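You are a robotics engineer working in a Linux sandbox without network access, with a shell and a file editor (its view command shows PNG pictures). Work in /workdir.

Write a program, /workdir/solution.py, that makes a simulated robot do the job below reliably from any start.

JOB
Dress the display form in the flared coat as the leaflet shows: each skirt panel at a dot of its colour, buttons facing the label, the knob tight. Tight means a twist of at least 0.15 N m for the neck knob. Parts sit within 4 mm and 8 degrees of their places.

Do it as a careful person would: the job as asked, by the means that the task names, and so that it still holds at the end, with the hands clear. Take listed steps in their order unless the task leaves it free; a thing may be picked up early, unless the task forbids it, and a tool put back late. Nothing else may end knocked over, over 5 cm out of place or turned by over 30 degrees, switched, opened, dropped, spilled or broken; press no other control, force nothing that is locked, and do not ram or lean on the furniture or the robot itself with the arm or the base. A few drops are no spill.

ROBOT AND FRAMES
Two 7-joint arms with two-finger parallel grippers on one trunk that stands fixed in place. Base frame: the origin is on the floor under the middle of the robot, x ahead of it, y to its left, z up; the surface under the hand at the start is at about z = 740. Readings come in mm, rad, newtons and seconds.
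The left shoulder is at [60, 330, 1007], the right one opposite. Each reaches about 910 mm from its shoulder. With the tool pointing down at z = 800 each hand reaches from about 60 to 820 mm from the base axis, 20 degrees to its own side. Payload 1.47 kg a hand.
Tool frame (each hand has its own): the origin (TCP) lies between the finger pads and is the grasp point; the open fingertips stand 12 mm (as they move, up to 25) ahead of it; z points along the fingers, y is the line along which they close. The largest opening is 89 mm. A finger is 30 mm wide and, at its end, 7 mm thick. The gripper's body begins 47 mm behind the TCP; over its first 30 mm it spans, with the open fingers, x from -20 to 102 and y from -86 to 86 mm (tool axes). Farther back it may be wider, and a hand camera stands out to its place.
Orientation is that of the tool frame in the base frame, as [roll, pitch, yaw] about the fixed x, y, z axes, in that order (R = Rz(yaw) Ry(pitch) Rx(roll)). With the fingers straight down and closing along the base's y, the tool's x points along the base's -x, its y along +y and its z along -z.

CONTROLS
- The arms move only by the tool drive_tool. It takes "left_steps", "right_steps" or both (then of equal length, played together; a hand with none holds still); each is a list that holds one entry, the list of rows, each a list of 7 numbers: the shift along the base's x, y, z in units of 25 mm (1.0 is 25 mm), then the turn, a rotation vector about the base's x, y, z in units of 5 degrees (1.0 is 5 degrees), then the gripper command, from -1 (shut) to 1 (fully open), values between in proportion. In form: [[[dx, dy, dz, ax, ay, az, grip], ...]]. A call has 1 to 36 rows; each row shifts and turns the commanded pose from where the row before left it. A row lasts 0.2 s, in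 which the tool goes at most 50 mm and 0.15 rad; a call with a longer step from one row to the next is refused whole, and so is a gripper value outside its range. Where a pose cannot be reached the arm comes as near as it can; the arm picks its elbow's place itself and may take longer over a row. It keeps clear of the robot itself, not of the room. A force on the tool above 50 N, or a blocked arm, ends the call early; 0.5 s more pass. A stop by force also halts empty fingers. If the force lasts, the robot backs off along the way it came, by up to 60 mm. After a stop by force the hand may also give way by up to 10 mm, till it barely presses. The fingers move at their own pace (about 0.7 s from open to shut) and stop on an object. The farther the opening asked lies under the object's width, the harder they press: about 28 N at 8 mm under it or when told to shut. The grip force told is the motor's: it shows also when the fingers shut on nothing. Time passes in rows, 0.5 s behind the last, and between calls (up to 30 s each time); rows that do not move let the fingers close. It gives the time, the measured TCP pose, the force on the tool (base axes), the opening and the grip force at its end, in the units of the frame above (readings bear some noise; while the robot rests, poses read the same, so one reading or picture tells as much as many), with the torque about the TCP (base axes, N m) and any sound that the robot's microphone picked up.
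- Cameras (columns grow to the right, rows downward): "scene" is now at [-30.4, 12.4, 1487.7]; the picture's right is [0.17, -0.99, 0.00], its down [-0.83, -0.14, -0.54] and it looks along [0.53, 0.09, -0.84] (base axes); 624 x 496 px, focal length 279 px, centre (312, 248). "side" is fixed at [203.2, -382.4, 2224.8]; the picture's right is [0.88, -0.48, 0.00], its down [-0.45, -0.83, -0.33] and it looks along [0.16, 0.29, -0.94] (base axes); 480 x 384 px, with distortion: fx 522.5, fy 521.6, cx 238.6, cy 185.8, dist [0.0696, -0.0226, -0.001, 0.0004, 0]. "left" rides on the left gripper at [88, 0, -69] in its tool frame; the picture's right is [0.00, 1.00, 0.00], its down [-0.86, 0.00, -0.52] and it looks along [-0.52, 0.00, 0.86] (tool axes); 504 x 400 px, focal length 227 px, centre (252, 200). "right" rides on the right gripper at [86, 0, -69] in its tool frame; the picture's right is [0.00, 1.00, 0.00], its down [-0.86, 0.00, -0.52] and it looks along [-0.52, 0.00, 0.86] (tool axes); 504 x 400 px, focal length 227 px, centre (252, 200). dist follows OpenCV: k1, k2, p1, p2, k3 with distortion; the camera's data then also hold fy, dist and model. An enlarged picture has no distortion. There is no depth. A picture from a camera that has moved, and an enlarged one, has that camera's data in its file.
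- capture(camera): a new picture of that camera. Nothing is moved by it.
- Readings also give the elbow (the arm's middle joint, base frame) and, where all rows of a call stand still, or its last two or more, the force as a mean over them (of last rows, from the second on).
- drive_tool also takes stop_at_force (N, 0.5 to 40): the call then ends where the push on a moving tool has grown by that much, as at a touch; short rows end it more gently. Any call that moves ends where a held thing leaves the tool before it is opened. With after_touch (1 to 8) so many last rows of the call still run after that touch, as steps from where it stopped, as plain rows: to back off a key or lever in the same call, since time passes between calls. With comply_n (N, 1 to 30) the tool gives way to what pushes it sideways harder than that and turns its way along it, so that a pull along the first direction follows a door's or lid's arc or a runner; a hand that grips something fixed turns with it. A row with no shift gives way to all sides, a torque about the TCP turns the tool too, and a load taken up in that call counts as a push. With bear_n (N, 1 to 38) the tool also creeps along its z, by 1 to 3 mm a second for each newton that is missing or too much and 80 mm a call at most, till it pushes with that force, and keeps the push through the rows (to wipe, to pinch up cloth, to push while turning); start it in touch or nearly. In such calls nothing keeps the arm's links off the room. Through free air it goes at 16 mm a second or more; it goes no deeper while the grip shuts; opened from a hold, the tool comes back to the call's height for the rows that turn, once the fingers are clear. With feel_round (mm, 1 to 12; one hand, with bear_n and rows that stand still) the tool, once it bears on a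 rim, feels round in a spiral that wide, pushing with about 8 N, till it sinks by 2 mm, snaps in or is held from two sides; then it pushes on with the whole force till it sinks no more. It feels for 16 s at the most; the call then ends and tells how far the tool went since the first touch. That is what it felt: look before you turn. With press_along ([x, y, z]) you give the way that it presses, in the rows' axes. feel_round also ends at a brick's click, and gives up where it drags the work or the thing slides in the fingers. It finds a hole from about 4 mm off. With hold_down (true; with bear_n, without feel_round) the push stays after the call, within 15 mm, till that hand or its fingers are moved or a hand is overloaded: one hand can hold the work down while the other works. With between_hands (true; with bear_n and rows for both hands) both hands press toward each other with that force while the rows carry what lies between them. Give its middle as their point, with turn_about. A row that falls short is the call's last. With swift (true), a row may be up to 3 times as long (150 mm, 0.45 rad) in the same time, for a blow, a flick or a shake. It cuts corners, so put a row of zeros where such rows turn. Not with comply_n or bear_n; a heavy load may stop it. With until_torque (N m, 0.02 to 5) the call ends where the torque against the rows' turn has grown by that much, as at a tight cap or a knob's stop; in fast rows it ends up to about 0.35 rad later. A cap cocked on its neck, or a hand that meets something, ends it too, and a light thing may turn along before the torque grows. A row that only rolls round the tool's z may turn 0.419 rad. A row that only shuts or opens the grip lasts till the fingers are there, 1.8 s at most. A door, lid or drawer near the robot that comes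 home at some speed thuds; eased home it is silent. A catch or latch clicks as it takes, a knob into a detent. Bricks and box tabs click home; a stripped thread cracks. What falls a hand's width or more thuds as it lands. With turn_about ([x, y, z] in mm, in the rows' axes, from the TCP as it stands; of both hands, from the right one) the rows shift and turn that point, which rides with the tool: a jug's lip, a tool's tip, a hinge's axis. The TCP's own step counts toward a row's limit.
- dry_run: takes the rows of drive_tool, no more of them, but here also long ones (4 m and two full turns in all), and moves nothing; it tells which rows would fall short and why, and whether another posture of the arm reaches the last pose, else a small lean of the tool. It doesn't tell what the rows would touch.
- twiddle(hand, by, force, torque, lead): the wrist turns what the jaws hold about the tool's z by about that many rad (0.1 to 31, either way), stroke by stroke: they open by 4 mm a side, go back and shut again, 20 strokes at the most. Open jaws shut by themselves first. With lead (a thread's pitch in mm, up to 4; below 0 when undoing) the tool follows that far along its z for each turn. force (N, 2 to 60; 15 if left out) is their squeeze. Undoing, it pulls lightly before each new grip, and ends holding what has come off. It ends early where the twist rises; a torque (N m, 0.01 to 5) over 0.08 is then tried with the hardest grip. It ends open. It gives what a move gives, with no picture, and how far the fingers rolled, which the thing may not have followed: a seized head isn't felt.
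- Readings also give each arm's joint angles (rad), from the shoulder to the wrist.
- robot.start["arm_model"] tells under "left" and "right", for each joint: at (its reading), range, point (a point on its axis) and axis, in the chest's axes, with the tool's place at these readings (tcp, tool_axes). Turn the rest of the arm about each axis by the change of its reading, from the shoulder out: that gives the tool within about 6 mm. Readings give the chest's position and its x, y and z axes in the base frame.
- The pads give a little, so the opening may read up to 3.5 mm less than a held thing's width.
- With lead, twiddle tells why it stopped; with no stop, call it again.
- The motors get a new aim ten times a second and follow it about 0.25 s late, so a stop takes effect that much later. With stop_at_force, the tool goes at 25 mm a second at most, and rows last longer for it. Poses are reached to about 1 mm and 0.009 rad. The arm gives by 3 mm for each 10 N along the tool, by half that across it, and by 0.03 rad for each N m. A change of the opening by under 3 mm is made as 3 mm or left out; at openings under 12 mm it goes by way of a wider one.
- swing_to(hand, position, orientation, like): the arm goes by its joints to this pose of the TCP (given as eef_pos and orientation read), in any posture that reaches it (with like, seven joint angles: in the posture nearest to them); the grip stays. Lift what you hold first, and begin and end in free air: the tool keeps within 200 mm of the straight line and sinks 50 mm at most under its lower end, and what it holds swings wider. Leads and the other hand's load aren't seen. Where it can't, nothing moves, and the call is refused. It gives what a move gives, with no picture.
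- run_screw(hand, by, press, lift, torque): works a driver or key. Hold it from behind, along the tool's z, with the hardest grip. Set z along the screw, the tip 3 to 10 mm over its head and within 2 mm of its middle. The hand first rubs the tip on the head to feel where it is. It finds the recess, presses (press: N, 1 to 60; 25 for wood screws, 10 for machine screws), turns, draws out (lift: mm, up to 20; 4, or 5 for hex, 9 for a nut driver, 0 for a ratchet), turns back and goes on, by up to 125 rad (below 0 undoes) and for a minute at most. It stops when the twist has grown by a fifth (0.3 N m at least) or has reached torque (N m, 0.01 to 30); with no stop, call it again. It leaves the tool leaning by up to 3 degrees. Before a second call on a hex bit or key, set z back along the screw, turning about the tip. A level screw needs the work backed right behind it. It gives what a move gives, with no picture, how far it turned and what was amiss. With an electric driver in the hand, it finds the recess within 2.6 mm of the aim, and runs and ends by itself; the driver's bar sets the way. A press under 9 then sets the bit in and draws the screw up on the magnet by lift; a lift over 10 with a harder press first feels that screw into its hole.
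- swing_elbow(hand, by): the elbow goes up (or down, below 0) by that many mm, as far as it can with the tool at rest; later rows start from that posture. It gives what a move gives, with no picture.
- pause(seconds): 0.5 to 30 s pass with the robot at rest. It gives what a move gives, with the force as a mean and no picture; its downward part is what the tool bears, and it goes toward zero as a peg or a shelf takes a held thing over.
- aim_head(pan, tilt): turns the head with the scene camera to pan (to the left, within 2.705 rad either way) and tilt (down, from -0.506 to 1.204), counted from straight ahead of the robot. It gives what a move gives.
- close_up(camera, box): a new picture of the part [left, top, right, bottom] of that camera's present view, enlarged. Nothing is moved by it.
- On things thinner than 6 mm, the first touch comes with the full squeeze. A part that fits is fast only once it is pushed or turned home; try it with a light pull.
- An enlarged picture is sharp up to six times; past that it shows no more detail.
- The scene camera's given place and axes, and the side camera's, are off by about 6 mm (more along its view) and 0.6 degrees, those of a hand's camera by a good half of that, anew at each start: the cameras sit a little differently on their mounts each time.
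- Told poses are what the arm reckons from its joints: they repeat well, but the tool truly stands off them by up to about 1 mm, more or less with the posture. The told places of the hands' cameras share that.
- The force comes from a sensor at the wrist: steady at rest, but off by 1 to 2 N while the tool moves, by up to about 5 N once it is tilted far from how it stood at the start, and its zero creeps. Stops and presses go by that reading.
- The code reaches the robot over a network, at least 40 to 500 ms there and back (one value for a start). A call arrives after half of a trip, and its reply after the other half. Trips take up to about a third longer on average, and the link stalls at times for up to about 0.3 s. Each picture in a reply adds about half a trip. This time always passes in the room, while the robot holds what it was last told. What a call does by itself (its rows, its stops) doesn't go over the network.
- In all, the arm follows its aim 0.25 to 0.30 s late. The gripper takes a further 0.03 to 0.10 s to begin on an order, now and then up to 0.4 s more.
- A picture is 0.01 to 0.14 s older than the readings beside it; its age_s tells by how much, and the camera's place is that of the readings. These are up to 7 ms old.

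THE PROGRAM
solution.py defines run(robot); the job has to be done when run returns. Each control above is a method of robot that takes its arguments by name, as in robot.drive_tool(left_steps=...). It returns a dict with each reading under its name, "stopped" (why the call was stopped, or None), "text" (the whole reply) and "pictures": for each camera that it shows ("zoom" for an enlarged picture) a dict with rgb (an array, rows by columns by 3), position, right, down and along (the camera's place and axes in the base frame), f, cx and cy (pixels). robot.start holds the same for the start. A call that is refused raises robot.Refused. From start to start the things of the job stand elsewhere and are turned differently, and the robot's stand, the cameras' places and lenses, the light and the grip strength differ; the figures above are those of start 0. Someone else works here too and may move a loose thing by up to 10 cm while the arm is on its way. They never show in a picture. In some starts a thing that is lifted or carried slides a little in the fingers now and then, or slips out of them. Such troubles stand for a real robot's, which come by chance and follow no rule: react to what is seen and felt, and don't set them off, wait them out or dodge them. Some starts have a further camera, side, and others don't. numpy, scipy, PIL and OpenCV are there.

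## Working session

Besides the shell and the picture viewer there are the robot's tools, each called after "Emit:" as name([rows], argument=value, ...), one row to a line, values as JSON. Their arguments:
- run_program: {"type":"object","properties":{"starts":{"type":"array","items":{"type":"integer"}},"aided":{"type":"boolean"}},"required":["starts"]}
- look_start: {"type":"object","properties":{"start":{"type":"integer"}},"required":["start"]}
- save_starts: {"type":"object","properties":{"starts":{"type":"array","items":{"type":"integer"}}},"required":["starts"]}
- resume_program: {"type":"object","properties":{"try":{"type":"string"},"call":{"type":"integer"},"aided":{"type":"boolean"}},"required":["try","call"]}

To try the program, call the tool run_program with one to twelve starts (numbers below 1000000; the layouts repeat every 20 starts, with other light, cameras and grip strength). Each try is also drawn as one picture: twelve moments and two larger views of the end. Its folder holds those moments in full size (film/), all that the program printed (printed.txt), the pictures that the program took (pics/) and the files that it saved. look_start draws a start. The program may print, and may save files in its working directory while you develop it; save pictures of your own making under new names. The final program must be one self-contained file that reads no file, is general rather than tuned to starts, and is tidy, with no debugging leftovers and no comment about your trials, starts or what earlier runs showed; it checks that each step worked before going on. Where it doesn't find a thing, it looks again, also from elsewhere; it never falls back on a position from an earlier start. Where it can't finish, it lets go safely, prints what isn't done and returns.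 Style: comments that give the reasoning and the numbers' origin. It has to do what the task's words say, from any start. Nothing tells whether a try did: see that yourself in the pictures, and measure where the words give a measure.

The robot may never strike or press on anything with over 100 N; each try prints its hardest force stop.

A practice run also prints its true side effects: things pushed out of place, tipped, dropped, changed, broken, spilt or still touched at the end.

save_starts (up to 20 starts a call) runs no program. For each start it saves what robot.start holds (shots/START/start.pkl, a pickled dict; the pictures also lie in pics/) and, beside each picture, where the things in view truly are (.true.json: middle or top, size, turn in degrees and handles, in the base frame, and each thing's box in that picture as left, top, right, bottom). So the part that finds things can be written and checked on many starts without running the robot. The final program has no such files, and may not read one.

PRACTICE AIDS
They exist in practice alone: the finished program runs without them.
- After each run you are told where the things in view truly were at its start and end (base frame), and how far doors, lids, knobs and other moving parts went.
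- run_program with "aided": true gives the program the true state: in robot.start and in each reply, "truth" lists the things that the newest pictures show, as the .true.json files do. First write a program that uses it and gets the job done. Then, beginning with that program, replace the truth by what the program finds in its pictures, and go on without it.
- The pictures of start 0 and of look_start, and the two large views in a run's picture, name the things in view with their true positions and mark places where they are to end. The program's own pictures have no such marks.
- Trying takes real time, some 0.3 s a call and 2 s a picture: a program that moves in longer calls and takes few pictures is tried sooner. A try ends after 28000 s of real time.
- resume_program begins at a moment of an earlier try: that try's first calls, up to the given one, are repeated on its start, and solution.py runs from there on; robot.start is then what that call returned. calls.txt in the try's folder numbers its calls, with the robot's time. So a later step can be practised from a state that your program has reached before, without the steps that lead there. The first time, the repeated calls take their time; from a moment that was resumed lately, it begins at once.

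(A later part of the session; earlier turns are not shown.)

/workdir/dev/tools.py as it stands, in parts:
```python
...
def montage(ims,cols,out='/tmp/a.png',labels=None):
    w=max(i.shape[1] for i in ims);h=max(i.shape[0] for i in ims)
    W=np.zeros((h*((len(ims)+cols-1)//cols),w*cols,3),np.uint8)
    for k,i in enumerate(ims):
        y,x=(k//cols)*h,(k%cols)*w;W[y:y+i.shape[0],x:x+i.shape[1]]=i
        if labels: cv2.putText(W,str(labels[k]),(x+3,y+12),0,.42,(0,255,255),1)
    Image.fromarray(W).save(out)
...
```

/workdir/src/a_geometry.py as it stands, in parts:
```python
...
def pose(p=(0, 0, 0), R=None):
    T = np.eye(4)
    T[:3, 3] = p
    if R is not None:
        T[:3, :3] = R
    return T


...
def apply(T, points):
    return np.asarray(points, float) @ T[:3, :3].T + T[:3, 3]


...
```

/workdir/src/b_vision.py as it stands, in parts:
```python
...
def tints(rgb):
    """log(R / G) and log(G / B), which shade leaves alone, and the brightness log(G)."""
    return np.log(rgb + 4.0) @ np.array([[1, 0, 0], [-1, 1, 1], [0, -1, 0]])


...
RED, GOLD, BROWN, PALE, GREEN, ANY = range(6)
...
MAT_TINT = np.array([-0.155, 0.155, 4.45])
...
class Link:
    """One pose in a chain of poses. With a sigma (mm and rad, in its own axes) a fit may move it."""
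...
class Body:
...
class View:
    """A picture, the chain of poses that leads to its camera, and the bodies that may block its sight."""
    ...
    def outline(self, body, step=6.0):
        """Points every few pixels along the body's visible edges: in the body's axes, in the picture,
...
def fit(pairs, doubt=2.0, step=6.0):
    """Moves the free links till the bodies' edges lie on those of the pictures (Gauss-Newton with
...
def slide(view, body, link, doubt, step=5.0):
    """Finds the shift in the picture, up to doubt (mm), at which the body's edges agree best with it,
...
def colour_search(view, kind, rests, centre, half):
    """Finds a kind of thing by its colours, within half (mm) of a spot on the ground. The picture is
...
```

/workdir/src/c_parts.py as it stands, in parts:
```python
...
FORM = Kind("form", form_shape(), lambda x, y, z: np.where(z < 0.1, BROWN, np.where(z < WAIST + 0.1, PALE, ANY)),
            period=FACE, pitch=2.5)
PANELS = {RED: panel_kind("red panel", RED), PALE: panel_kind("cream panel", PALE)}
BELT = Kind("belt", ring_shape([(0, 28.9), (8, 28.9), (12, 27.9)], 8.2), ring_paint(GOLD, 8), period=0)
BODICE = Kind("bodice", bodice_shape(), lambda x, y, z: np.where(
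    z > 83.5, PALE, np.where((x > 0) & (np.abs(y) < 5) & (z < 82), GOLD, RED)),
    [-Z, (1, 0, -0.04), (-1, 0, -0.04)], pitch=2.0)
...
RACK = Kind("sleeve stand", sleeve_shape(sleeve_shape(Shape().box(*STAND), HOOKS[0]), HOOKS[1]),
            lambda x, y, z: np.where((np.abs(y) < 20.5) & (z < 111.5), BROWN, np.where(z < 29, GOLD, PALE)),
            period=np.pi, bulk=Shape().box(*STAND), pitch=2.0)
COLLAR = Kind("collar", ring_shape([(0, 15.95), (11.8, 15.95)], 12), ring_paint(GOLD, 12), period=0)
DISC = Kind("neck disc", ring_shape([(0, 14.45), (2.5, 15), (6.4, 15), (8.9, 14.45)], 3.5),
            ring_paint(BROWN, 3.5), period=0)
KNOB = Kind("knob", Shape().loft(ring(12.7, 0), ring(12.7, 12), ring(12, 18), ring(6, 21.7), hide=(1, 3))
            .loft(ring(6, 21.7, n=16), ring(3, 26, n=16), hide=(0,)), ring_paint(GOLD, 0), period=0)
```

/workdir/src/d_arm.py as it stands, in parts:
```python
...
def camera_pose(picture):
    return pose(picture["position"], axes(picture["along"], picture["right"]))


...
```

Emit:
run_program(starts=[0,1,3,5,8,9,10,13,14,15,17,19])

```text
start 0: the program ran to its end; ended at 17 s after 9 calls; force stops 0; side effects: none; picture: runs/007_start0/film.png
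truly, at the start (base frame, mm): skirt panel middle [358.0, 323.0, 755.0], turned 180.0 degrees; skirt panel middle [424.0, 323.0, 755.0], turned 180.0 degrees; skirt panel middle [490.0, 323.0, 755.0], turned 180.0 degrees; skirt panel middle [556.0, 323.0, 755.0], turned 180.0 degrees; skirt panel middle [622.0, 323.0, 755.0], turned 180.0 degrees; skirt panel middle [358.0, -103.0, 755.0], turned 0.0 degrees; skirt panel middle [424.0, -103.0, 755.0], turned 0.0 degrees; skirt panel middle [490.0, -103.0, 755.0], turned 0.0 degrees; skirt panel middle [556.0, -103.0, 755.0], turned 0.0 degrees; skirt panel middle [622.0, -103.0, 755.0], turned 0.0 degrees; coat sleeve middle [570.0, 507.0, 816.0], turned 90.0 degrees; coat sleeve middle [570.0, 443.0, 816.0], turned -90.0 degrees; waist belt middle [320.0, -313.0, 754.0], turned -35.0 degrees; coat bodice middle [337.0, 472.0, 799.0], turned 92.0 degrees; stand collar middle [644.0, -308.0, 755.0], turned -28.0 degrees; neck disc middle [530.0, -305.0, 753.0], turned -5.0 degrees
truly, at the end (base frame, mm): skirt panel middle [358.0, 323.0, 755.0], turned 180.0 degrees; skirt panel middle [424.0, 323.0, 755.0], turned 180.0 degrees; skirt panel middle [490.0, 323.0, 755.0], turned 180.0 degrees; skirt panel middle [556.0, 323.0, 755.0], turned 180.0 degrees; skirt panel middle [622.0, 323.0, 755.0], turned 180.0 degrees; skirt panel middle [358.0, -103.0, 755.0], turned 0.0 degrees; skirt panel middle [424.0, -103.0, 755.0], turned 0.0 degrees; skirt panel middle [490.0, -103.0, 755.0], turned 0.0 degrees; skirt panel middle [556.0, -103.0, 755.0], turned 0.0 degrees; skirt panel middle [622.0, -103.0, 755.0], turned 0.0 degrees; coat sleeve middle [570.0, 507.0, 816.0], turned 90.0 degrees; coat sleeve middle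 [570.0, 443.0, 816.0], turned -90.0 degrees; waist belt middle [320.0, -313.0, 754.0], turned -35.0 degrees; coat bodice middle [337.0, 472.0, 799.0], turned 92.0 degrees; stand collar middle [644.0, -308.0, 755.0], turned -28.0 degrees; neck disc middle [530.0, -305.0, 753.0], turned -5.0 degrees
[ 0.16 -0.51 -1.02  1.76 -0.43  1.66  2.3 ] [ -50.86  393.17 1275.91]
[-0.6  -0.23 -0.53  1.78 -0.12  1.56  2.02] [  25.86 -338.72 1302.58]

start 1: the program ran to its end; ended at 17 s after 9 calls; force stops 0; side effects: none; picture: runs/007_start1/film.png
truly, at the start (base frame, mm): skirt panel middle [508.0, 373.0, 755.0], turned 180.0 degrees; skirt panel middle [574.0, 373.0, 755.0], turned 180.0 degrees; skirt panel middle [640.0, 373.0, 755.0], turned 180.0 degrees; skirt panel middle [706.0, 373.0, 755.0], turned 180.0 degrees; skirt panel middle [772.0, 373.0, 755.0], turned 180.0 degrees; skirt panel middle [508.0, -53.0, 755.0], turned 0.0 degrees; skirt panel middle [574.0, -53.0, 755.0], turned 0.0 degrees; skirt panel middle [640.0, -53.0, 755.0], turned 0.0 degrees; skirt panel middle [706.0, -53.0, 755.0], turned 0.0 degrees; skirt panel middle [772.0, -53.0, 755.0], turned 0.0 degrees; coat sleeve middle [720.0, 557.0, 816.0], turned 90.0 degrees; coat sleeve middle [720.0, 493.0, 816.0], turned -90.0 degrees; waist belt middle [483.0, -233.0, 755.0], turned -106.0 degrees; coat bodice middle [814.0, 567.0, 799.0], turned -150.0 degrees; stand collar middle [663.0, -267.0, 755.0], turned -10.0 degrees; neck disc middle [644.0, -207.0, 753.0], turned -115.0 degrees
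truly, at the end (base frame, mm): skirt panel middle [508.0, 373.0, 755.0], turned 180.0 degrees; skirt panel middle [574.0, 373.0, 755.0], turned 180.0 degrees; skirt panel middle [640.0, 373.0, 755.0], turned 180.0 degrees; skirt panel middle [706.0, 373.0, 755.0], turned 180.0 degrees; skirt panel middle [772.0, 373.0, 755.0], turned 180.0 degrees; skirt panel middle [508.0, -53.0, 755.0], turned 0.0 degrees; skirt panel middle [574.0, -53.0, 755.0], turned 0.0 degrees; skirt panel middle [640.0, -53.0, 755.0], turned 0.0 degrees; skirt panel middle [706.0, -53.0, 755.0], turned 0.0 degrees; skirt panel middle [772.0, -53.0, 755.0], turned 0.0 degrees; coat sleeve middle [720.0, 557.0, 816.0], turned 90.0 degrees; coat sleeve middle [720.0, 493.0, 816.0], turned -90.0 degrees; waist belt middle [483.0, -233.0, 755.0], turned -106.0 degrees; coat bodice middle [814.0, 567.0, 799.0], turned -150.0 degrees; stand collar middle [663.0, -267.0, 755.0], turned -10.0 degrees; neck disc middle [644.0, -207.0, 753.0], turned -115.0 degrees
[ 0.2  -0.54 -1.03  1.75 -0.46  1.68  2.33] [ -56.51  399.26 1271.77]
[-0.6  -0.23 -0.53  1.78 -0.12  1.56  2.02] [  25.91 -338.75 1302.37]

start 3: the program ran to its end; ended at 19 s after 9 calls; force stops 0; side effects: none; picture: runs/007_start3/film.png
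truly, at the start (base frame, mm): skirt panel middle [458.0, 273.0, 755.0], turned 180.0 degrees; skirt panel middle [524.0, 273.0, 755.0], turned 180.0 degrees; skirt panel middle [590.0, 273.0, 755.0], turned 180.0 degrees; skirt panel middle [656.0, 273.0, 755.0], turned 180.0 degrees; skirt panel middle [722.0, 273.0, 755.0], turned 180.0 degrees; skirt panel middle [458.0, -153.0, 755.0], turned 0.0 degrees; skirt panel middle [524.0, -153.0, 755.0], turned 0.0 degrees; skirt panel middle [590.0, -153.0, 755.0], turned 0.0 degrees; skirt panel middle [656.0, -153.0, 755.0], turned 0.0 degrees; skirt panel middle [722.0, -153.0, 755.0], turned 0.0 degrees; coat sleeve middle [670.0, 457.0, 816.0], turned 90.0 degrees; coat sleeve middle [670.0, 393.0, 816.0], turned -90.0 degrees; waist belt middle [721.0, -362.0, 755.0], turned -166.0 degrees; coat bodice middle [536.0, 574.0, 767.0], turned -40.0 degrees; stand collar middle [458.0, -331.0, 755.0], turned 104.0 degrees; neck disc middle [481.0, -386.0, 751.0], turned -91.0 degrees
truly, at the end (base frame, mm): skirt panel middle [458.0, 273.0, 755.0], turned 180.0 degrees; skirt panel middle [524.0, 273.0, 755.0], turned 180.0 degrees; skirt panel middle [590.0, 273.0, 755.0], turned 180.0 degrees; skirt panel middle [656.0, 273.0, 755.0], turned 180.0 degrees; skirt panel middle [722.0, 273.0, 755.0], turned 180.0 degrees; skirt panel middle [458.0, -153.0, 755.0], turned 0.0 degrees; skirt panel middle [524.0, -153.0, 755.0], turned 0.0 degrees; skirt panel middle [590.0, -153.0, 755.0], turned 0.0 degrees; skirt panel middle [656.0, -153.0, 755.0], turned 0.0 degrees; skirt panel middle [722.0, -153.0, 755.0], turned 0.0 degrees; coat sleeve middle [670.0, 457.0, 816.0], turned 90.0 degrees; coat sleeve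 middle [670.0, 393.0, 816.0], turned -90.0 degrees; waist belt middle [721.0, -362.0, 755.0], turned -166.0 degrees; coat bodice middle [536.0, 574.0, 767.0], turned -40.0 degrees; stand collar middle [458.0, -331.0, 755.0], turned 104.0 degrees; neck disc middle [481.0, -386.0, 751.0], turned -91.0 degrees
[ 0.06 -0.44 -0.98  1.76 -0.37  1.63  2.25] [ -36.7  -379.8  1284.12]
[-0.69 -0.22 -0.46  1.78 -0.1   1.56  2.  ] [  30.77  336.37 1303.17]

start 5: the program ran to its end; ended at 20 s after 9 calls; force stops 0; side effects: none; picture: runs/007_start5/film.png
truly, at the start (base frame, mm): skirt panel middle [358.0, 273.0, 755.0], turned 180.0 degrees; skirt panel middle [424.0, 273.0, 755.0], turned 180.0 degrees; skirt panel middle [490.0, 273.0, 755.0], turned 180.0 degrees; skirt panel middle [556.0, 273.0, 755.0], turned 180.0 degrees; skirt panel middle [622.0, 273.0, 755.0], turned 180.0 degrees; skirt panel middle [358.0, -153.0, 755.0], turned 0.0 degrees; skirt panel middle [424.0, -153.0, 755.0], turned 0.0 degrees; skirt panel middle [490.0, -153.0, 755.0], turned 0.0 degrees; skirt panel middle [556.0, -153.0, 755.0], turned 0.0 degrees; skirt panel middle [622.0, -153.0, 755.0], turned 0.0 degrees; coat sleeve middle [570.0, 457.0, 816.0], turned 90.0 degrees; coat sleeve middle [570.0, 393.0, 816.0], turned -90.0 degrees; waist belt middle [320.0, -16.0, 755.0], turned 135.0 degrees; coat bodice middle [415.0, 542.0, 790.0], turned 107.0 degrees; stand collar middle [507.0, -297.0, 755.0], turned -64.0 degrees; neck disc middle [487.0, -385.0, 751.0], turned -158.0 degrees
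truly, at the end (base frame, mm): skirt panel middle [358.0, 273.0, 755.0], turned 180.0 degrees; skirt panel middle [424.0, 273.0, 755.0], turned 180.0 degrees; skirt panel middle [490.0, 273.0, 755.0], turned 180.0 degrees; skirt panel middle [556.0, 273.0, 755.0], turned 180.0 degrees; skirt panel middle [622.0, 273.0, 755.0], turned 180.0 degrees; skirt panel middle [358.0, -153.0, 755.0], turned 0.0 degrees; skirt panel middle [424.0, -153.0, 755.0], turned 0.0 degrees; skirt panel middle [490.0, -153.0, 755.0], turned 0.0 degrees; skirt panel middle [556.0, -153.0, 755.0], turned 0.0 degrees; skirt panel middle [622.0, -153.0, 755.0], turned 0.0 degrees; coat sleeve middle [570.0, 457.0, 816.0], turned 90.0 degrees; coat sleeve middle [570.0, 393.0, 816.0], turned -90.0 degrees; waist belt middle [320.0, -16.0, 755.0], turned 135.0 degrees; coat bodice middle [415.0, 542.0, 790.0], turned 107.0 degrees; stand collar middle [507.0, -297.0, 755.0], turned -64.0 degrees; neck disc middle [487.0, -385.0, 751.0], turned -158.0 degrees
[-0.39 -0.27 -0.7   1.78 -0.17  1.57  2.07] [  11.06 -346.46 1300.16]
[-0.68 -0.22 -0.46  1.78 -0.1   1.56  2.  ] [  30.81  336.36 1303.16]

start 8: the program ran to its end; ended at 12 s after 8 calls; force stops 0; side effects: none; picture: runs/007_start8/film.png
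truly, at the start (base frame, mm): skirt panel middle [308.0, 173.0, 755.0], turned 180.0 degrees; skirt panel middle [374.0, 173.0, 755.0], turned 180.0 degrees; skirt panel middle [440.0, 173.0, 755.0], turned 180.0 degrees; skirt panel middle [506.0, 173.0, 755.0], turned 180.0 degrees; skirt panel middle [572.0, 173.0, 755.0], turned 180.0 degrees; skirt panel middle [308.0, -253.0, 755.0], turned 0.0 degrees; skirt panel middle [374.0, -253.0, 755.0], turned 0.0 degrees; skirt panel middle [440.0, -253.0, 755.0], turned 0.0 degrees; skirt panel middle [506.0, -253.0, 755.0], turned 0.0 degrees; skirt panel middle [572.0, -253.0, 755.0], turned 0.0 degrees; coat sleeve middle [520.0, 357.0, 816.0], turned 90.0 degrees; coat sleeve middle [520.0, 293.0, 816.0], turned -90.0 degrees; waist belt middle [349.0, -474.0, 755.0], turned 165.0 degrees; coat bodice middle [609.0, 300.0, 799.0], turned -165.0 degrees; stand collar middle [465.0, -397.0, 755.0], turned -134.0 degrees; neck disc middle [498.0, -467.0, 753.0], turned -78.0 degrees
truly, at the end (base frame, mm): skirt panel middle [308.0, 173.0, 755.0], turned 180.0 degrees; skirt panel middle [374.0, 173.0, 755.0], turned 180.0 degrees; skirt panel middle [440.0, 173.0, 755.0], turned 180.0 degrees; skirt panel middle [506.0, 173.0, 755.0], turned 180.0 degrees; skirt panel middle [572.0, 173.0, 755.0], turned 180.0 degrees; skirt panel middle [308.0, -253.0, 755.0], turned 0.0 degrees; skirt panel middle [374.0, -253.0, 755.0], turned 0.0 degrees; skirt panel middle [440.0, -253.0, 755.0], turned 0.0 degrees; skirt panel middle [506.0, -253.0, 755.0], turned 0.0 degrees; skirt panel middle [572.0, -253.0, 755.0], turned 0.0 degrees; coat sleeve middle [520.0, 357.0, 816.0], turned 90.0 degrees; coat sleeve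 middle [520.0, 293.0, 816.0], turned -90.0 degrees; waist belt middle [349.0, -474.0, 755.0], turned 165.0 degrees; coat bodice middle [609.0, 300.0, 799.0], turned -165.0 degrees; stand collar middle [465.0, -397.0, 755.0], turned -134.0 degrees; neck disc middle [498.0, -467.0, 753.0], turned -78.0 degrees
[-1.19 -0.2  -0.03  1.78 -0.01  1.56  1.92] [  56.59 -325.65 1304.61]
[-0.97 -0.2  -0.22  1.78 -0.04  1.56  1.95] [  46.13  329.68 1304.34]

start 9: the program ran to its end; ended at 16 s after 8 calls; force stops 0; side effects: none; picture: runs/007_start9/film.png
truly, at the start (base frame, mm): skirt panel middle [458.0, 273.0, 755.0], turned 180.0 degrees; skirt panel middle [524.0, 273.0, 755.0], turned 180.0 degrees; skirt panel middle [590.0, 273.0, 755.0], turned 180.0 degrees; skirt panel middle [656.0, 273.0, 755.0], turned 180.0 degrees; skirt panel middle [722.0, 273.0, 755.0], turned 180.0 degrees; skirt panel middle [458.0, -153.0, 755.0], turned 0.0 degrees; skirt panel middle [524.0, -153.0, 755.0], turned 0.0 degrees; skirt panel middle [590.0, -153.0, 755.0], turned 0.0 degrees; skirt panel middle [656.0, -153.0, 755.0], turned 0.0 degrees; skirt panel middle [722.0, -153.0, 755.0], turned 0.0 degrees; coat sleeve middle [670.0, 457.0, 816.0], turned 90.0 degrees; coat sleeve middle [670.0, 393.0, 816.0], turned -90.0 degrees; waist belt middle [756.0, -389.0, 752.0], turned -99.0 degrees; coat bodice middle [837.0, 369.0, 767.0], turned -99.0 degrees; stand collar middle [505.0, -385.0, 753.0], turned -98.0 degrees; neck disc middle [527.0, -305.0, 753.0], turned -50.0 degrees
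truly, at the end (base frame, mm): skirt panel middle [458.0, 273.0, 755.0], turned 180.0 degrees; skirt panel middle [524.0, 273.0, 755.0], turned 180.0 degrees; skirt panel middle [590.0, 273.0, 755.0], turned 180.0 degrees; skirt panel middle [656.0, 273.0, 755.0], turned 180.0 degrees; skirt panel middle [722.0, 273.0, 755.0], turned 180.0 degrees; skirt panel middle [458.0, -153.0, 755.0], turned 0.0 degrees; skirt panel middle [524.0, -153.0, 755.0], turned 0.0 degrees; skirt panel middle [590.0, -153.0, 755.0], turned 0.0 degrees; skirt panel middle [656.0, -153.0, 755.0], turned 0.0 degrees; skirt panel middle [722.0, -153.0, 755.0], turned 0.0 degrees; coat sleeve middle [670.0, 457.0, 816.0], turned 90.0 degrees; coat sleeve middle [670.0, 393.0, 816.0], turned -90.0 degrees; waist belt middle [756.0, -389.0, 752.0], turned -99.0 degrees; coat bodice middle [837.0, 369.0, 767.0], turned -99.0 degrees; stand collar middle [505.0, -385.0, 753.0], turned -98.0 degrees; neck disc middle [527.0, -305.0, 753.0], turned -50.0 degrees
[ 0.29 -0.62 -1.04  1.75 -0.54  1.72  2.4 ] [ -70.49 -416.23 1260.27]
[-0.82 -0.21 -0.35  1.78 -0.07  1.56  1.98] [  38.4   332.93 1303.87]

start 10: the program ran to its end; ended at 16 s after 9 calls; force stops 0; side effects: none; picture: runs/007_start10/film.png
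truly, at the start (base frame, mm): skirt panel middle [408.0, 373.0, 755.0], turned 180.0 degrees; skirt panel middle [474.0, 373.0, 755.0], turned 180.0 degrees; skirt panel middle [540.0, 373.0, 755.0], turned 180.0 degrees; skirt panel middle [606.0, 373.0, 755.0], turned 180.0 degrees; skirt panel middle [672.0, 373.0, 755.0], turned 180.0 degrees; skirt panel middle [408.0, -53.0, 755.0], turned 0.0 degrees; skirt panel middle [474.0, -53.0, 755.0], turned 0.0 degrees; skirt panel middle [540.0, -53.0, 755.0], turned 0.0 degrees; skirt panel middle [606.0, -53.0, 755.0], turned 0.0 degrees; skirt panel middle [672.0, -53.0, 755.0], turned 0.0 degrees; coat sleeve middle [620.0, 557.0, 816.0], turned 90.0 degrees; coat sleeve middle [620.0, 493.0, 816.0], turned -90.0 degrees; waist belt middle [564.0, -286.0, 754.0], turned 52.0 degrees; coat bodice middle [454.0, 582.0, 799.0], turned -168.0 degrees; stand collar middle [401.0, -219.0, 755.0], turned -61.0 degrees; neck disc middle [565.0, -196.0, 753.0], turned -105.0 degrees
truly, at the end (base frame, mm): skirt panel middle [408.0, 373.0, 755.0], turned 180.0 degrees; skirt panel middle [474.0, 373.0, 755.0], turned 180.0 degrees; skirt panel middle [540.0, 373.0, 755.0], turned 180.0 degrees; skirt panel middle [606.0, 373.0, 755.0], turned 180.0 degrees; skirt panel middle [672.0, 373.0, 755.0], turned 180.0 degrees; skirt panel middle [408.0, -53.0, 755.0], turned 0.0 degrees; skirt panel middle [474.0, -53.0, 755.0], turned 0.0 degrees; skirt panel middle [540.0, -53.0, 755.0], turned 0.0 degrees; skirt panel middle [606.0, -53.0, 755.0], turned 0.0 degrees; skirt panel middle [672.0, -53.0, 755.0], turned 0.0 degrees; coat sleeve middle [620.0, 557.0, 816.0], turned 90.0 degrees; coat sleeve middle [620.0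, 493.0, 816.0], turned -90.0 degrees; waist belt middle [564.0, -286.0, 754.0], turned 52.0 degrees; coat bodice middle [454.0, 582.0, 799.0], turned -168.0 degrees; stand collar middle [401.0, -219.0, 755.0], turned -61.0 degrees; neck disc middle [565.0, -196.0, 753.0], turned -105.0 degrees
[-0.09 -0.36 -0.9   1.77 -0.28  1.6   2.17] [ -17.13 -364.29 1292.59]
[-0.36 -0.28 -0.72  1.78 -0.18  1.57  2.08] [   8.5   347.87 1299.77]

start 13: the program ran to its end; ended at 13 s after 8 calls; force stops 0; side effects: none; picture: runs/007_start13/film.png
truly, at the start (base frame, mm): skirt panel middle [308.0, 173.0, 755.0], turned 180.0 degrees; skirt panel middle [374.0, 173.0, 755.0], turned 180.0 degrees; skirt panel middle [440.0, 173.0, 755.0], turned 180.0 degrees; skirt panel middle [506.0, 173.0, 755.0], turned 180.0 degrees; skirt panel middle [572.0, 173.0, 755.0], turned 180.0 degrees; skirt panel middle [308.0, -253.0, 755.0], turned 0.0 degrees; skirt panel middle [374.0, -253.0, 755.0], turned 0.0 degrees; skirt panel middle [440.0, -253.0, 755.0], turned 0.0 degrees; skirt panel middle [506.0, -253.0, 755.0], turned 0.0 degrees; skirt panel middle [572.0, -253.0, 755.0], turned 0.0 degrees; coat sleeve middle [520.0, 357.0, 816.0], turned 90.0 degrees; coat sleeve middle [520.0, 293.0, 816.0], turned -90.0 degrees; waist belt middle [356.0, -457.0, 755.0], turned 75.0 degrees; coat bodice middle [457.0, 489.0, 767.0], turned 175.0 degrees; stand collar middle [265.0, -463.0, 755.0], turned 114.0 degrees; neck disc middle [428.0, -447.0, 753.0], turned 171.0 degrees
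truly, at the end (base frame, mm): skirt panel middle [308.0, 173.0, 755.0], turned 180.0 degrees; skirt panel middle [374.0, 173.0, 755.0], turned 180.0 degrees; skirt panel middle [440.0, 173.0, 755.0], turned 180.0 degrees; skirt panel middle [506.0, 173.0, 755.0], turned 180.0 degrees; skirt panel middle [572.0, 173.0, 755.0], turned 180.0 degrees; skirt panel middle [308.0, -253.0, 755.0], turned 0.0 degrees; skirt panel middle [374.0, -253.0, 755.0], turned 0.0 degrees; skirt panel middle [440.0, -253.0, 755.0], turned 0.0 degrees; skirt panel middle [506.0, -253.0, 755.0], turned 0.0 degrees; skirt panel middle [572.0, -253.0, 755.0], turned 0.0 degrees; coat sleeve middle [520.0, 357.0, 816.0], turned 90.0 degrees; coat sleeve middle [520.0, 293.0, 816.0], turned -90.0 degrees; waist belt middle [356.0, -457.0, 755.0], turned 75.0 degrees; coat bodice middle [457.0, 489.0, 767.0], turned 175.0 degrees; stand collar middle [265.0, -463.0, 755.0], turned 114.0 degrees; neck disc middle [428.0, -447.0, 753.0], turned 171.0 degrees
[-1.19 -0.2  -0.03  1.78 -0.01  1.56  1.92] [  56.58 -325.63 1304.71]
[-0.97 -0.2  -0.22  1.78 -0.04  1.56  1.95] [  46.09  329.67 1304.44]

start 14: the program ran to its end; ended at 17 s after 9 calls; force stops 0; side effects: none; picture: runs/007_start14/film.png
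truly, at the start (base frame, mm): skirt panel middle [408.0, 223.0, 755.0], turned 180.0 degrees; skirt panel middle [474.0, 223.0, 755.0], turned 180.0 degrees; skirt panel middle [540.0, 223.0, 755.0], turned 180.0 degrees; skirt panel middle [606.0, 223.0, 755.0], turned 180.0 degrees; skirt panel middle [672.0, 223.0, 755.0], turned 180.0 degrees; skirt panel middle [408.0, -203.0, 755.0], turned 0.0 degrees; skirt panel middle [474.0, -203.0, 755.0], turned 0.0 degrees; skirt panel middle [540.0, -203.0, 755.0], turned 0.0 degrees; skirt panel middle [606.0, -203.0, 755.0], turned 0.0 degrees; skirt panel middle [672.0, -203.0, 755.0], turned 0.0 degrees; coat sleeve middle [620.0, 407.0, 816.0], turned 90.0 degrees; coat sleeve middle [620.0, 343.0, 816.0], turned -90.0 degrees; waist belt middle [458.0, -369.0, 755.0], turned 61.0 degrees; coat bodice middle [706.0, 442.0, 799.0], turned 79.0 degrees; stand collar middle [379.0, -369.0, 755.0], turned -78.0 degrees; neck disc middle [650.0, -412.0, 753.0], turned 68.0 degrees
truly, at the end (base frame, mm): skirt panel middle [408.0, 223.0, 755.0], turned 180.0 degrees; skirt panel middle [474.0, 223.0, 755.0], turned 180.0 degrees; skirt panel middle [540.0, 223.0, 755.0], turned 180.0 degrees; skirt panel middle [606.0, 223.0, 755.0], turned 180.0 degrees; skirt panel middle [672.0, 223.0, 755.0], turned 180.0 degrees; skirt panel middle [408.0, -203.0, 755.0], turned 0.0 degrees; skirt panel middle [474.0, -203.0, 755.0], turned 0.0 degrees; skirt panel middle [540.0, -203.0, 755.0], turned 0.0 degrees; skirt panel middle [606.0, -203.0, 755.0], turned 0.0 degrees; skirt panel middle [672.0, -203.0, 755.0], turned 0.0 degrees; coat sleeve middle [620.0, 407.0, 816.0], turned 90.0 degrees; coat sleeve middle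 [620.0, 343.0, 816.0], turned -90.0 degrees; waist belt middle [458.0, -369.0, 755.0], turned 61.0 degrees; coat bodice middle [706.0, 442.0, 799.0], turned 79.0 degrees; stand collar middle [379.0, -369.0, 755.0], turned -78.0 degrees; neck disc middle [650.0, -412.0, 753.0], turned 68.0 degrees
[ 0.15 -0.5  -1.01  1.76 -0.42  1.66  2.3 ] [ -48.82 -391.18 1277.04]
[-0.82 -0.21 -0.35  1.78 -0.07  1.56  1.98] [  38.42  332.96 1303.67]

start 15: the program ran to its end; ended at 20 s after 9 calls; force stops 0; side effects: none; picture: runs/007_start15/film.png
truly, at the start (base frame, mm): skirt panel middle [408.0, 273.0, 755.0], turned 180.0 degrees; skirt panel middle [474.0, 273.0, 755.0], turned 180.0 degrees; skirt panel middle [540.0, 273.0, 755.0], turned 180.0 degrees; skirt panel middle [606.0, 273.0, 755.0], turned 180.0 degrees; skirt panel middle [672.0, 273.0, 755.0], turned 180.0 degrees; skirt panel middle [408.0, -153.0, 755.0], turned 0.0 degrees; skirt panel middle [474.0, -153.0, 755.0], turned 0.0 degrees; skirt panel middle [540.0, -153.0, 755.0], turned 0.0 degrees; skirt panel middle [606.0, -153.0, 755.0], turned 0.0 degrees; skirt panel middle [672.0, -153.0, 755.0], turned 0.0 degrees; coat sleeve middle [620.0, 457.0, 816.0], turned 90.0 degrees; coat sleeve middle [620.0, 393.0, 816.0], turned -90.0 degrees; waist belt middle [417.0, -348.0, 755.0], turned 16.0 degrees; coat bodice middle [792.0, 435.0, 767.0], turned 96.0 degrees; stand collar middle [675.0, -352.0, 755.0], turned 2.0 degrees; neck disc middle [617.0, -371.0, 753.0], turned 135.0 degrees
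truly, at the end (base frame, mm): skirt panel middle [408.0, 273.0, 755.0], turned 180.0 degrees; skirt panel middle [474.0, 273.0, 755.0], turned 180.0 degrees; skirt panel middle [540.0, 273.0, 755.0], turned 180.0 degrees; skirt panel middle [606.0, 273.0, 755.0], turned 180.0 degrees; skirt panel middle [672.0, 273.0, 755.0], turned 180.0 degrees; skirt panel middle [408.0, -153.0, 755.0], turned 0.0 degrees; skirt panel middle [474.0, -153.0, 755.0], turned 0.0 degrees; skirt panel middle [540.0, -153.0, 755.0], turned 0.0 degrees; skirt panel middle [606.0, -153.0, 755.0], turned 0.0 degrees; skirt panel middle [672.0, -153.0, 755.0], turned 0.0 degrees; coat sleeve middle [620.0, 457.0, 816.0], turned 90.0 degrees; coat sleeve middle [620.0, 393.0, 816.0], turned -90.0 degrees; waist belt middle [417.0, -348.0, 755.0], turned 16.0 degrees; coat bodice middle [792.0, 435.0, 767.0], turned 96.0 degrees; stand collar middle [675.0, -352.0, 755.0], turned 2.0 degrees; neck disc middle [617.0, -371.0, 753.0], turned 135.0 degrees
[ 0.29 -0.62 -1.04  1.75 -0.54  1.72  2.4 ] [ -70.47 -416.22 1260.26]
[-0.13 -0.35 -0.88  1.77 -0.26  1.59  2.15] [ -12.67  361.19 1294.02]

start 17: the program ran to its end; ended at 12 s after 8 calls; force stops 0; side effects: none; picture: runs/007_start17/film.png
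truly, at the start (base frame, mm): skirt panel middle [508.0, 223.0, 755.0], turned 180.0 degrees; skirt panel middle [574.0, 223.0, 755.0], turned 180.0 degrees; skirt panel middle [640.0, 223.0, 755.0], turned 180.0 degrees; skirt panel middle [706.0, 223.0, 755.0], turned 180.0 degrees; skirt panel middle [772.0, 223.0, 755.0], turned 180.0 degrees; skirt panel middle [508.0, -203.0, 755.0], turned 0.0 degrees; skirt panel middle [574.0, -203.0, 755.0], turned 0.0 degrees; skirt panel middle [640.0, -203.0, 755.0], turned 0.0 degrees; skirt panel middle [706.0, -203.0, 755.0], turned 0.0 degrees; skirt panel middle [772.0, -203.0, 755.0], turned 0.0 degrees; coat sleeve middle [720.0, 407.0, 816.0], turned 90.0 degrees; coat sleeve middle [720.0, 343.0, 816.0], turned -90.0 degrees; waist belt middle [694.0, -400.0, 755.0], turned 23.0 degrees; coat bodice middle [651.0, 409.0, 799.0], turned 101.0 degrees; stand collar middle [477.0, -86.0, 755.0], turned -57.0 degrees; neck disc middle [616.0, -406.0, 753.0], turned 81.0 degrees
truly, at the end (base frame, mm): skirt panel middle [508.0, 223.0, 755.0], turned 180.0 degrees; skirt panel middle [574.0, 223.0, 755.0], turned 180.0 degrees; skirt panel middle [640.0, 223.0, 755.0], turned 180.0 degrees; skirt panel middle [706.0, 223.0, 755.0], turned 180.0 degrees; skirt panel middle [772.0, 223.0, 755.0], turned 180.0 degrees; skirt panel middle [508.0, -203.0, 755.0], turned 0.0 degrees; skirt panel middle [574.0, -203.0, 755.0], turned 0.0 degrees; skirt panel middle [640.0, -203.0, 755.0], turned 0.0 degrees; skirt panel middle [706.0, -203.0, 755.0], turned 0.0 degrees; skirt panel middle [772.0, -203.0, 755.0], turned 0.0 degrees; coat sleeve middle [720.0, 407.0, 816.0], turned 90.0 degrees; coat sleeve middle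 [720.0, 343.0, 816.0], turned -90.0 degrees; waist belt middle [694.0, -400.0, 755.0], turned 23.0 degrees; coat bodice middle [651.0, 409.0, 799.0], turned 101.0 degrees; stand collar middle [477.0, -86.0, 755.0], turned -57.0 degrees; neck disc middle [616.0, -406.0, 753.0], turned 81.0 degrees
[-1.19 -0.2  -0.03  1.78 -0.01  1.56  1.92] [  56.56 -325.66 1304.61]
[-1.14 -0.2  -0.08  1.78 -0.02  1.56  1.93] [  53.86  326.66 1304.59]

start 19: the program ran to its end; ended at 16 s after 8 calls; force stops 0; side effects: none; picture: runs/007_start19/film.png
truly, at the start (base frame, mm): skirt panel middle [408.0, 223.0, 755.0], turned 180.0 degrees; skirt panel middle [474.0, 223.0, 755.0], turned 180.0 degrees; skirt panel middle [540.0, 223.0, 755.0], turned 180.0 degrees; skirt panel middle [606.0, 223.0, 755.0], turned 180.0 degrees; skirt panel middle [672.0, 223.0, 755.0], turned 180.0 degrees; skirt panel middle [408.0, -203.0, 755.0], turned 0.0 degrees; skirt panel middle [474.0, -203.0, 755.0], turned 0.0 degrees; skirt panel middle [540.0, -203.0, 755.0], turned 0.0 degrees; skirt panel middle [606.0, -203.0, 755.0], turned 0.0 degrees; skirt panel middle [672.0, -203.0, 755.0], turned 0.0 degrees; coat sleeve middle [620.0, 407.0, 816.0], turned 90.0 degrees; coat sleeve middle [620.0, 343.0, 816.0], turned -90.0 degrees; waist belt middle [679.0, -427.0, 755.0], turned -172.0 degrees; coat bodice middle [390.0, 427.0, 799.0], turned -50.0 degrees; stand collar middle [475.0, -419.0, 755.0], turned -151.0 degrees; neck disc middle [550.0, -413.0, 753.0], turned 144.0 degrees
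truly, at the end (base frame, mm): skirt panel middle [408.0, 223.0, 755.0], turned 180.0 degrees; skirt panel middle [474.0, 223.0, 755.0], turned 180.0 degrees; skirt panel middle [540.0, 223.0, 755.0], turned 180.0 degrees; skirt panel middle [606.0, 223.0, 755.0], turned 180.0 degrees; skirt panel middle [672.0, 223.0, 755.0], turned 180.0 degrees; skirt panel middle [408.0, -203.0, 755.0], turned 0.0 degrees; skirt panel middle [474.0, -203.0, 755.0], turned 0.0 degrees; skirt panel middle [540.0, -203.0, 755.0], turned 0.0 degrees; skirt panel middle [606.0, -203.0, 755.0], turned 0.0 degrees; skirt panel middle [672.0, -203.0, 755.0], turned 0.0 degrees; coat sleeve middle [620.0, 407.0, 816.0], turned 90.0 degrees; coat sleeve middle [620.0, 343.0, 816.0], turned -90.0 degrees; waist belt middle [679.0, -427.0, 755.0], turned -172.0 degrees; coat bodice middle [390.0, 427.0, 799.0], turned -50.0 degrees; stand collar middle [475.0, -419.0, 755.0], turned -151.0 degrees; neck disc middle [550.0, -413.0, 753.0], turned 144.0 degrees
[ 0.39 -0.72 -1.04  1.73 -0.62  1.78  2.47] [ -83.73 -437.15 1244.58]
[-1.14 -0.2  -0.08  1.78 -0.02  1.56  1.93] [  53.87  326.66 1304.58]
```

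```bash
cd /workdir; cat > dev/det.py <<'EOF'
exec(open('/workdir/dev/tools.py').read())
import time,json
def cast_of(rgb):
    t=tints(cv2.blur(rgb,(5,5))[::3,::3]).reshape(-1,3);t=t[t[:,2]>3.6]
    return np.median(t[t[:,0]<np.percentile(t[:,0],2)+.06],0)-MAT_TINT
ims=[]
for s in map(int,sys.argv[1:]):
    for i in(0,1):
        p=pickle.load(open(f'runs/007_start{s}/scene{i}.pkl','rb'));v=View(p,[Link(camera_pose(p))],cast=cast_of(p['rgb']))
        im=v.rgb.copy();print(s,i,v.cast,v.f)
        for kind in ([FORM,RACK,BODICE,PANELS[RED]] if i==0 else [PANELS[PALE],BELT,COLLAR,DISC,KNOB]):
            t=time.time();C=[]
            for x in(360,600,840):
                for y in([120,360,600] if i==0 else [-480,-240,0]):
                    C+=colour_search(v,kind,kind.rests if kind is BODICE else kind.rests[:1],np.array([x,y,749.]),125)
            C.sort(key=lambda c:-c[0]);K=[]
            for sc,T in C:
                m=apply(T,kind.middle)
                if all(np.linalg.norm(m-k[2])>20 for k in K):K.append((sc,T,m))
            n=5 if 'panel' in kind.name else 1;out=[]
            for j,(sc,T,m) in enumerate(K[:n+2]):
                b=Body(kind.shape,Link(pose(m),(5,5,3,.02,.02,.1)),pose(-m)@T);slide(v,b,b.links[0],4);r=fit([(v,b)],4,4)
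                out.append(f'{sc:.2f}/{r[0][0]:.2f}@{m[0]:.0f},{m[1]:.0f}')
                for u in v.outline(b,2)[1].round().astype(int):im[u[1],u[0]]=(0,255,255) if j<n else (255,0,255)
            print('  ',kind.name,f'{time.time()-t:.1f}s',*out)
        ims.append(im)
montage(ims,2)
EOF
python dev/det.py 1 9 14
```

```text
1 0 [ 0.001 -0.036  0.175] 701.0
   form 2.0s 0.81/0.69@678,170 0.57/0.16@332,502 0.57/0.15@372,540
   sleeve stand 0.9s 0.76/0.91@735,540 0.69/0.23@368,590 0.67/0.52@715,535
   bodice 2.2s 0.67/0.39@738,375 0.64/0.44@725,392 0.58/0.46@865,600
   red panel 1.0s 0.88/0.93@658,388 0.87/0.97@725,388 0.87/0.91@520,388 0.86/0.97@588,388 0.86/0.98@790,385 0.63/0.42@558,402 0.62/0.47@692,402
1 1 [-0.009 -0.05   0.165] 674.8
   cream panel 1.1s 0.88/0.95@652,-48 0.87/0.95@722,-48 0.86/0.92@788,-48 0.86/0.94@518,-48 0.86/0.95@585,-48 0.72/0.15@518,-300 0.72/0.53@450,-155
   belt 0.2s 0.95/0.95@490,-228 0.80/0.48@390,-202 0.56/0.30@392,-152
   collar 0.1s 0.88/1.00@675,-260 0.76/0.39@400,-222 0.74/0.57@400,-188
   neck disc 0.1s 0.87/1.00@658,-200 0.86/0.59@248,-208 0.80/0.58@648,85
   knob 0.1s 0.89/0.81@672,-262 0.80/0.41@498,-212 0.79/0.85@820,-220
9 0 [ 0.003 -0.033  0.093] 699.5
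   form 1.9s 0.60/0.85@600,60 0.56/0.15@298,475 0.55/0.21@285,452
   sleeve stand 0.9s 0.83/0.84@660,432 0.72/0.33@288,475 0.69/0.42@680,445
   bodice 2.0s 0.70/0.32@790,358 0.66/0.42@810,350 0.65/0.23@815,370
   red panel 0.9s 0.88/0.96@448,278 0.87/0.98@578,278 0.87/0.98@510,278 0.87/0.98@710,278 0.86/0.97@642,278 0.62/0.44@545,290 0.62/0.42@480,290
9 1 [-0.006 -0.044  0.061] 717.4
   cream panel 1.2s 0.86/0.97@450,-152 0.85/0.97@645,-150 0.85/0.97@512,-152 0.85/0.96@712,-150 0.84/0.96@580,-150 0.76/0.44@660,-390 0.75/0.35@765,-312
   belt 0.2s 0.84/0.71@738,-380 0.77/0.45@332,-260 0.57/0.34@335,-220
   collar 0.1s 0.83/0.63@730,-388 0.79/0.60@498,-388 0.78/0.46@335,-272
   neck disc 0.1s 0.86/1.00@515,-302 0.81/0.41@352,-445 0.78/0.51@298,-378
   knob 0.1s 0.84/0.73@490,-380 0.83/0.48@728,-390 0.83/0.38@335,-395
14 0 [-0.043 -0.043  0.135] 709.4
   form 2.1s 0.55/0.12@272,490 0.55/0.06@270,530 0.53/0.13@268,465
   sleeve stand 0.9s 0.82/0.86@608,392 0.68/0.16@240,452 0.67/0.41@628,402
   bodice 1.9s 0.74/0.30@852,458 0.74/0.33@725,480 0.73/0.29@875,480
   red panel 0.9s 0.89/0.96@460,235 0.89/0.95@392,235 0.86/0.98@522,235 0.85/0.98@658,238 0.85/0.97@590,238 0.63/0.43@493,248 0.63/0.39@560,248
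14 1 [-0.058 -0.06   0.104] 718.5
   cream panel 1.1s 0.86/0.97@458,-190 0.86/0.96@392,-190 0.84/0.95@522,-190 0.83/0.95@588,-190 0.82/0.96@652,-190 0.75/0.23@350,-422 0.70/0.15@458,-430
   belt 0.1s 0.95/0.95@440,-355 0.55/0.36@300,-275 0.54/0.17@268,-412
   collar 0.1s 0.89/0.96@362,-355 0.80/0.43@290,-275 0.74/0.43@450,-358
   neck disc 0.1s 0.86/1.00@630,-395 0.81/0.57@460,28 0.79/0.52@470,-28
   knob 0.1s 0.85/0.55@280,-272 0.84/0.39@282,-410 0.83/0.83@360,-358
```

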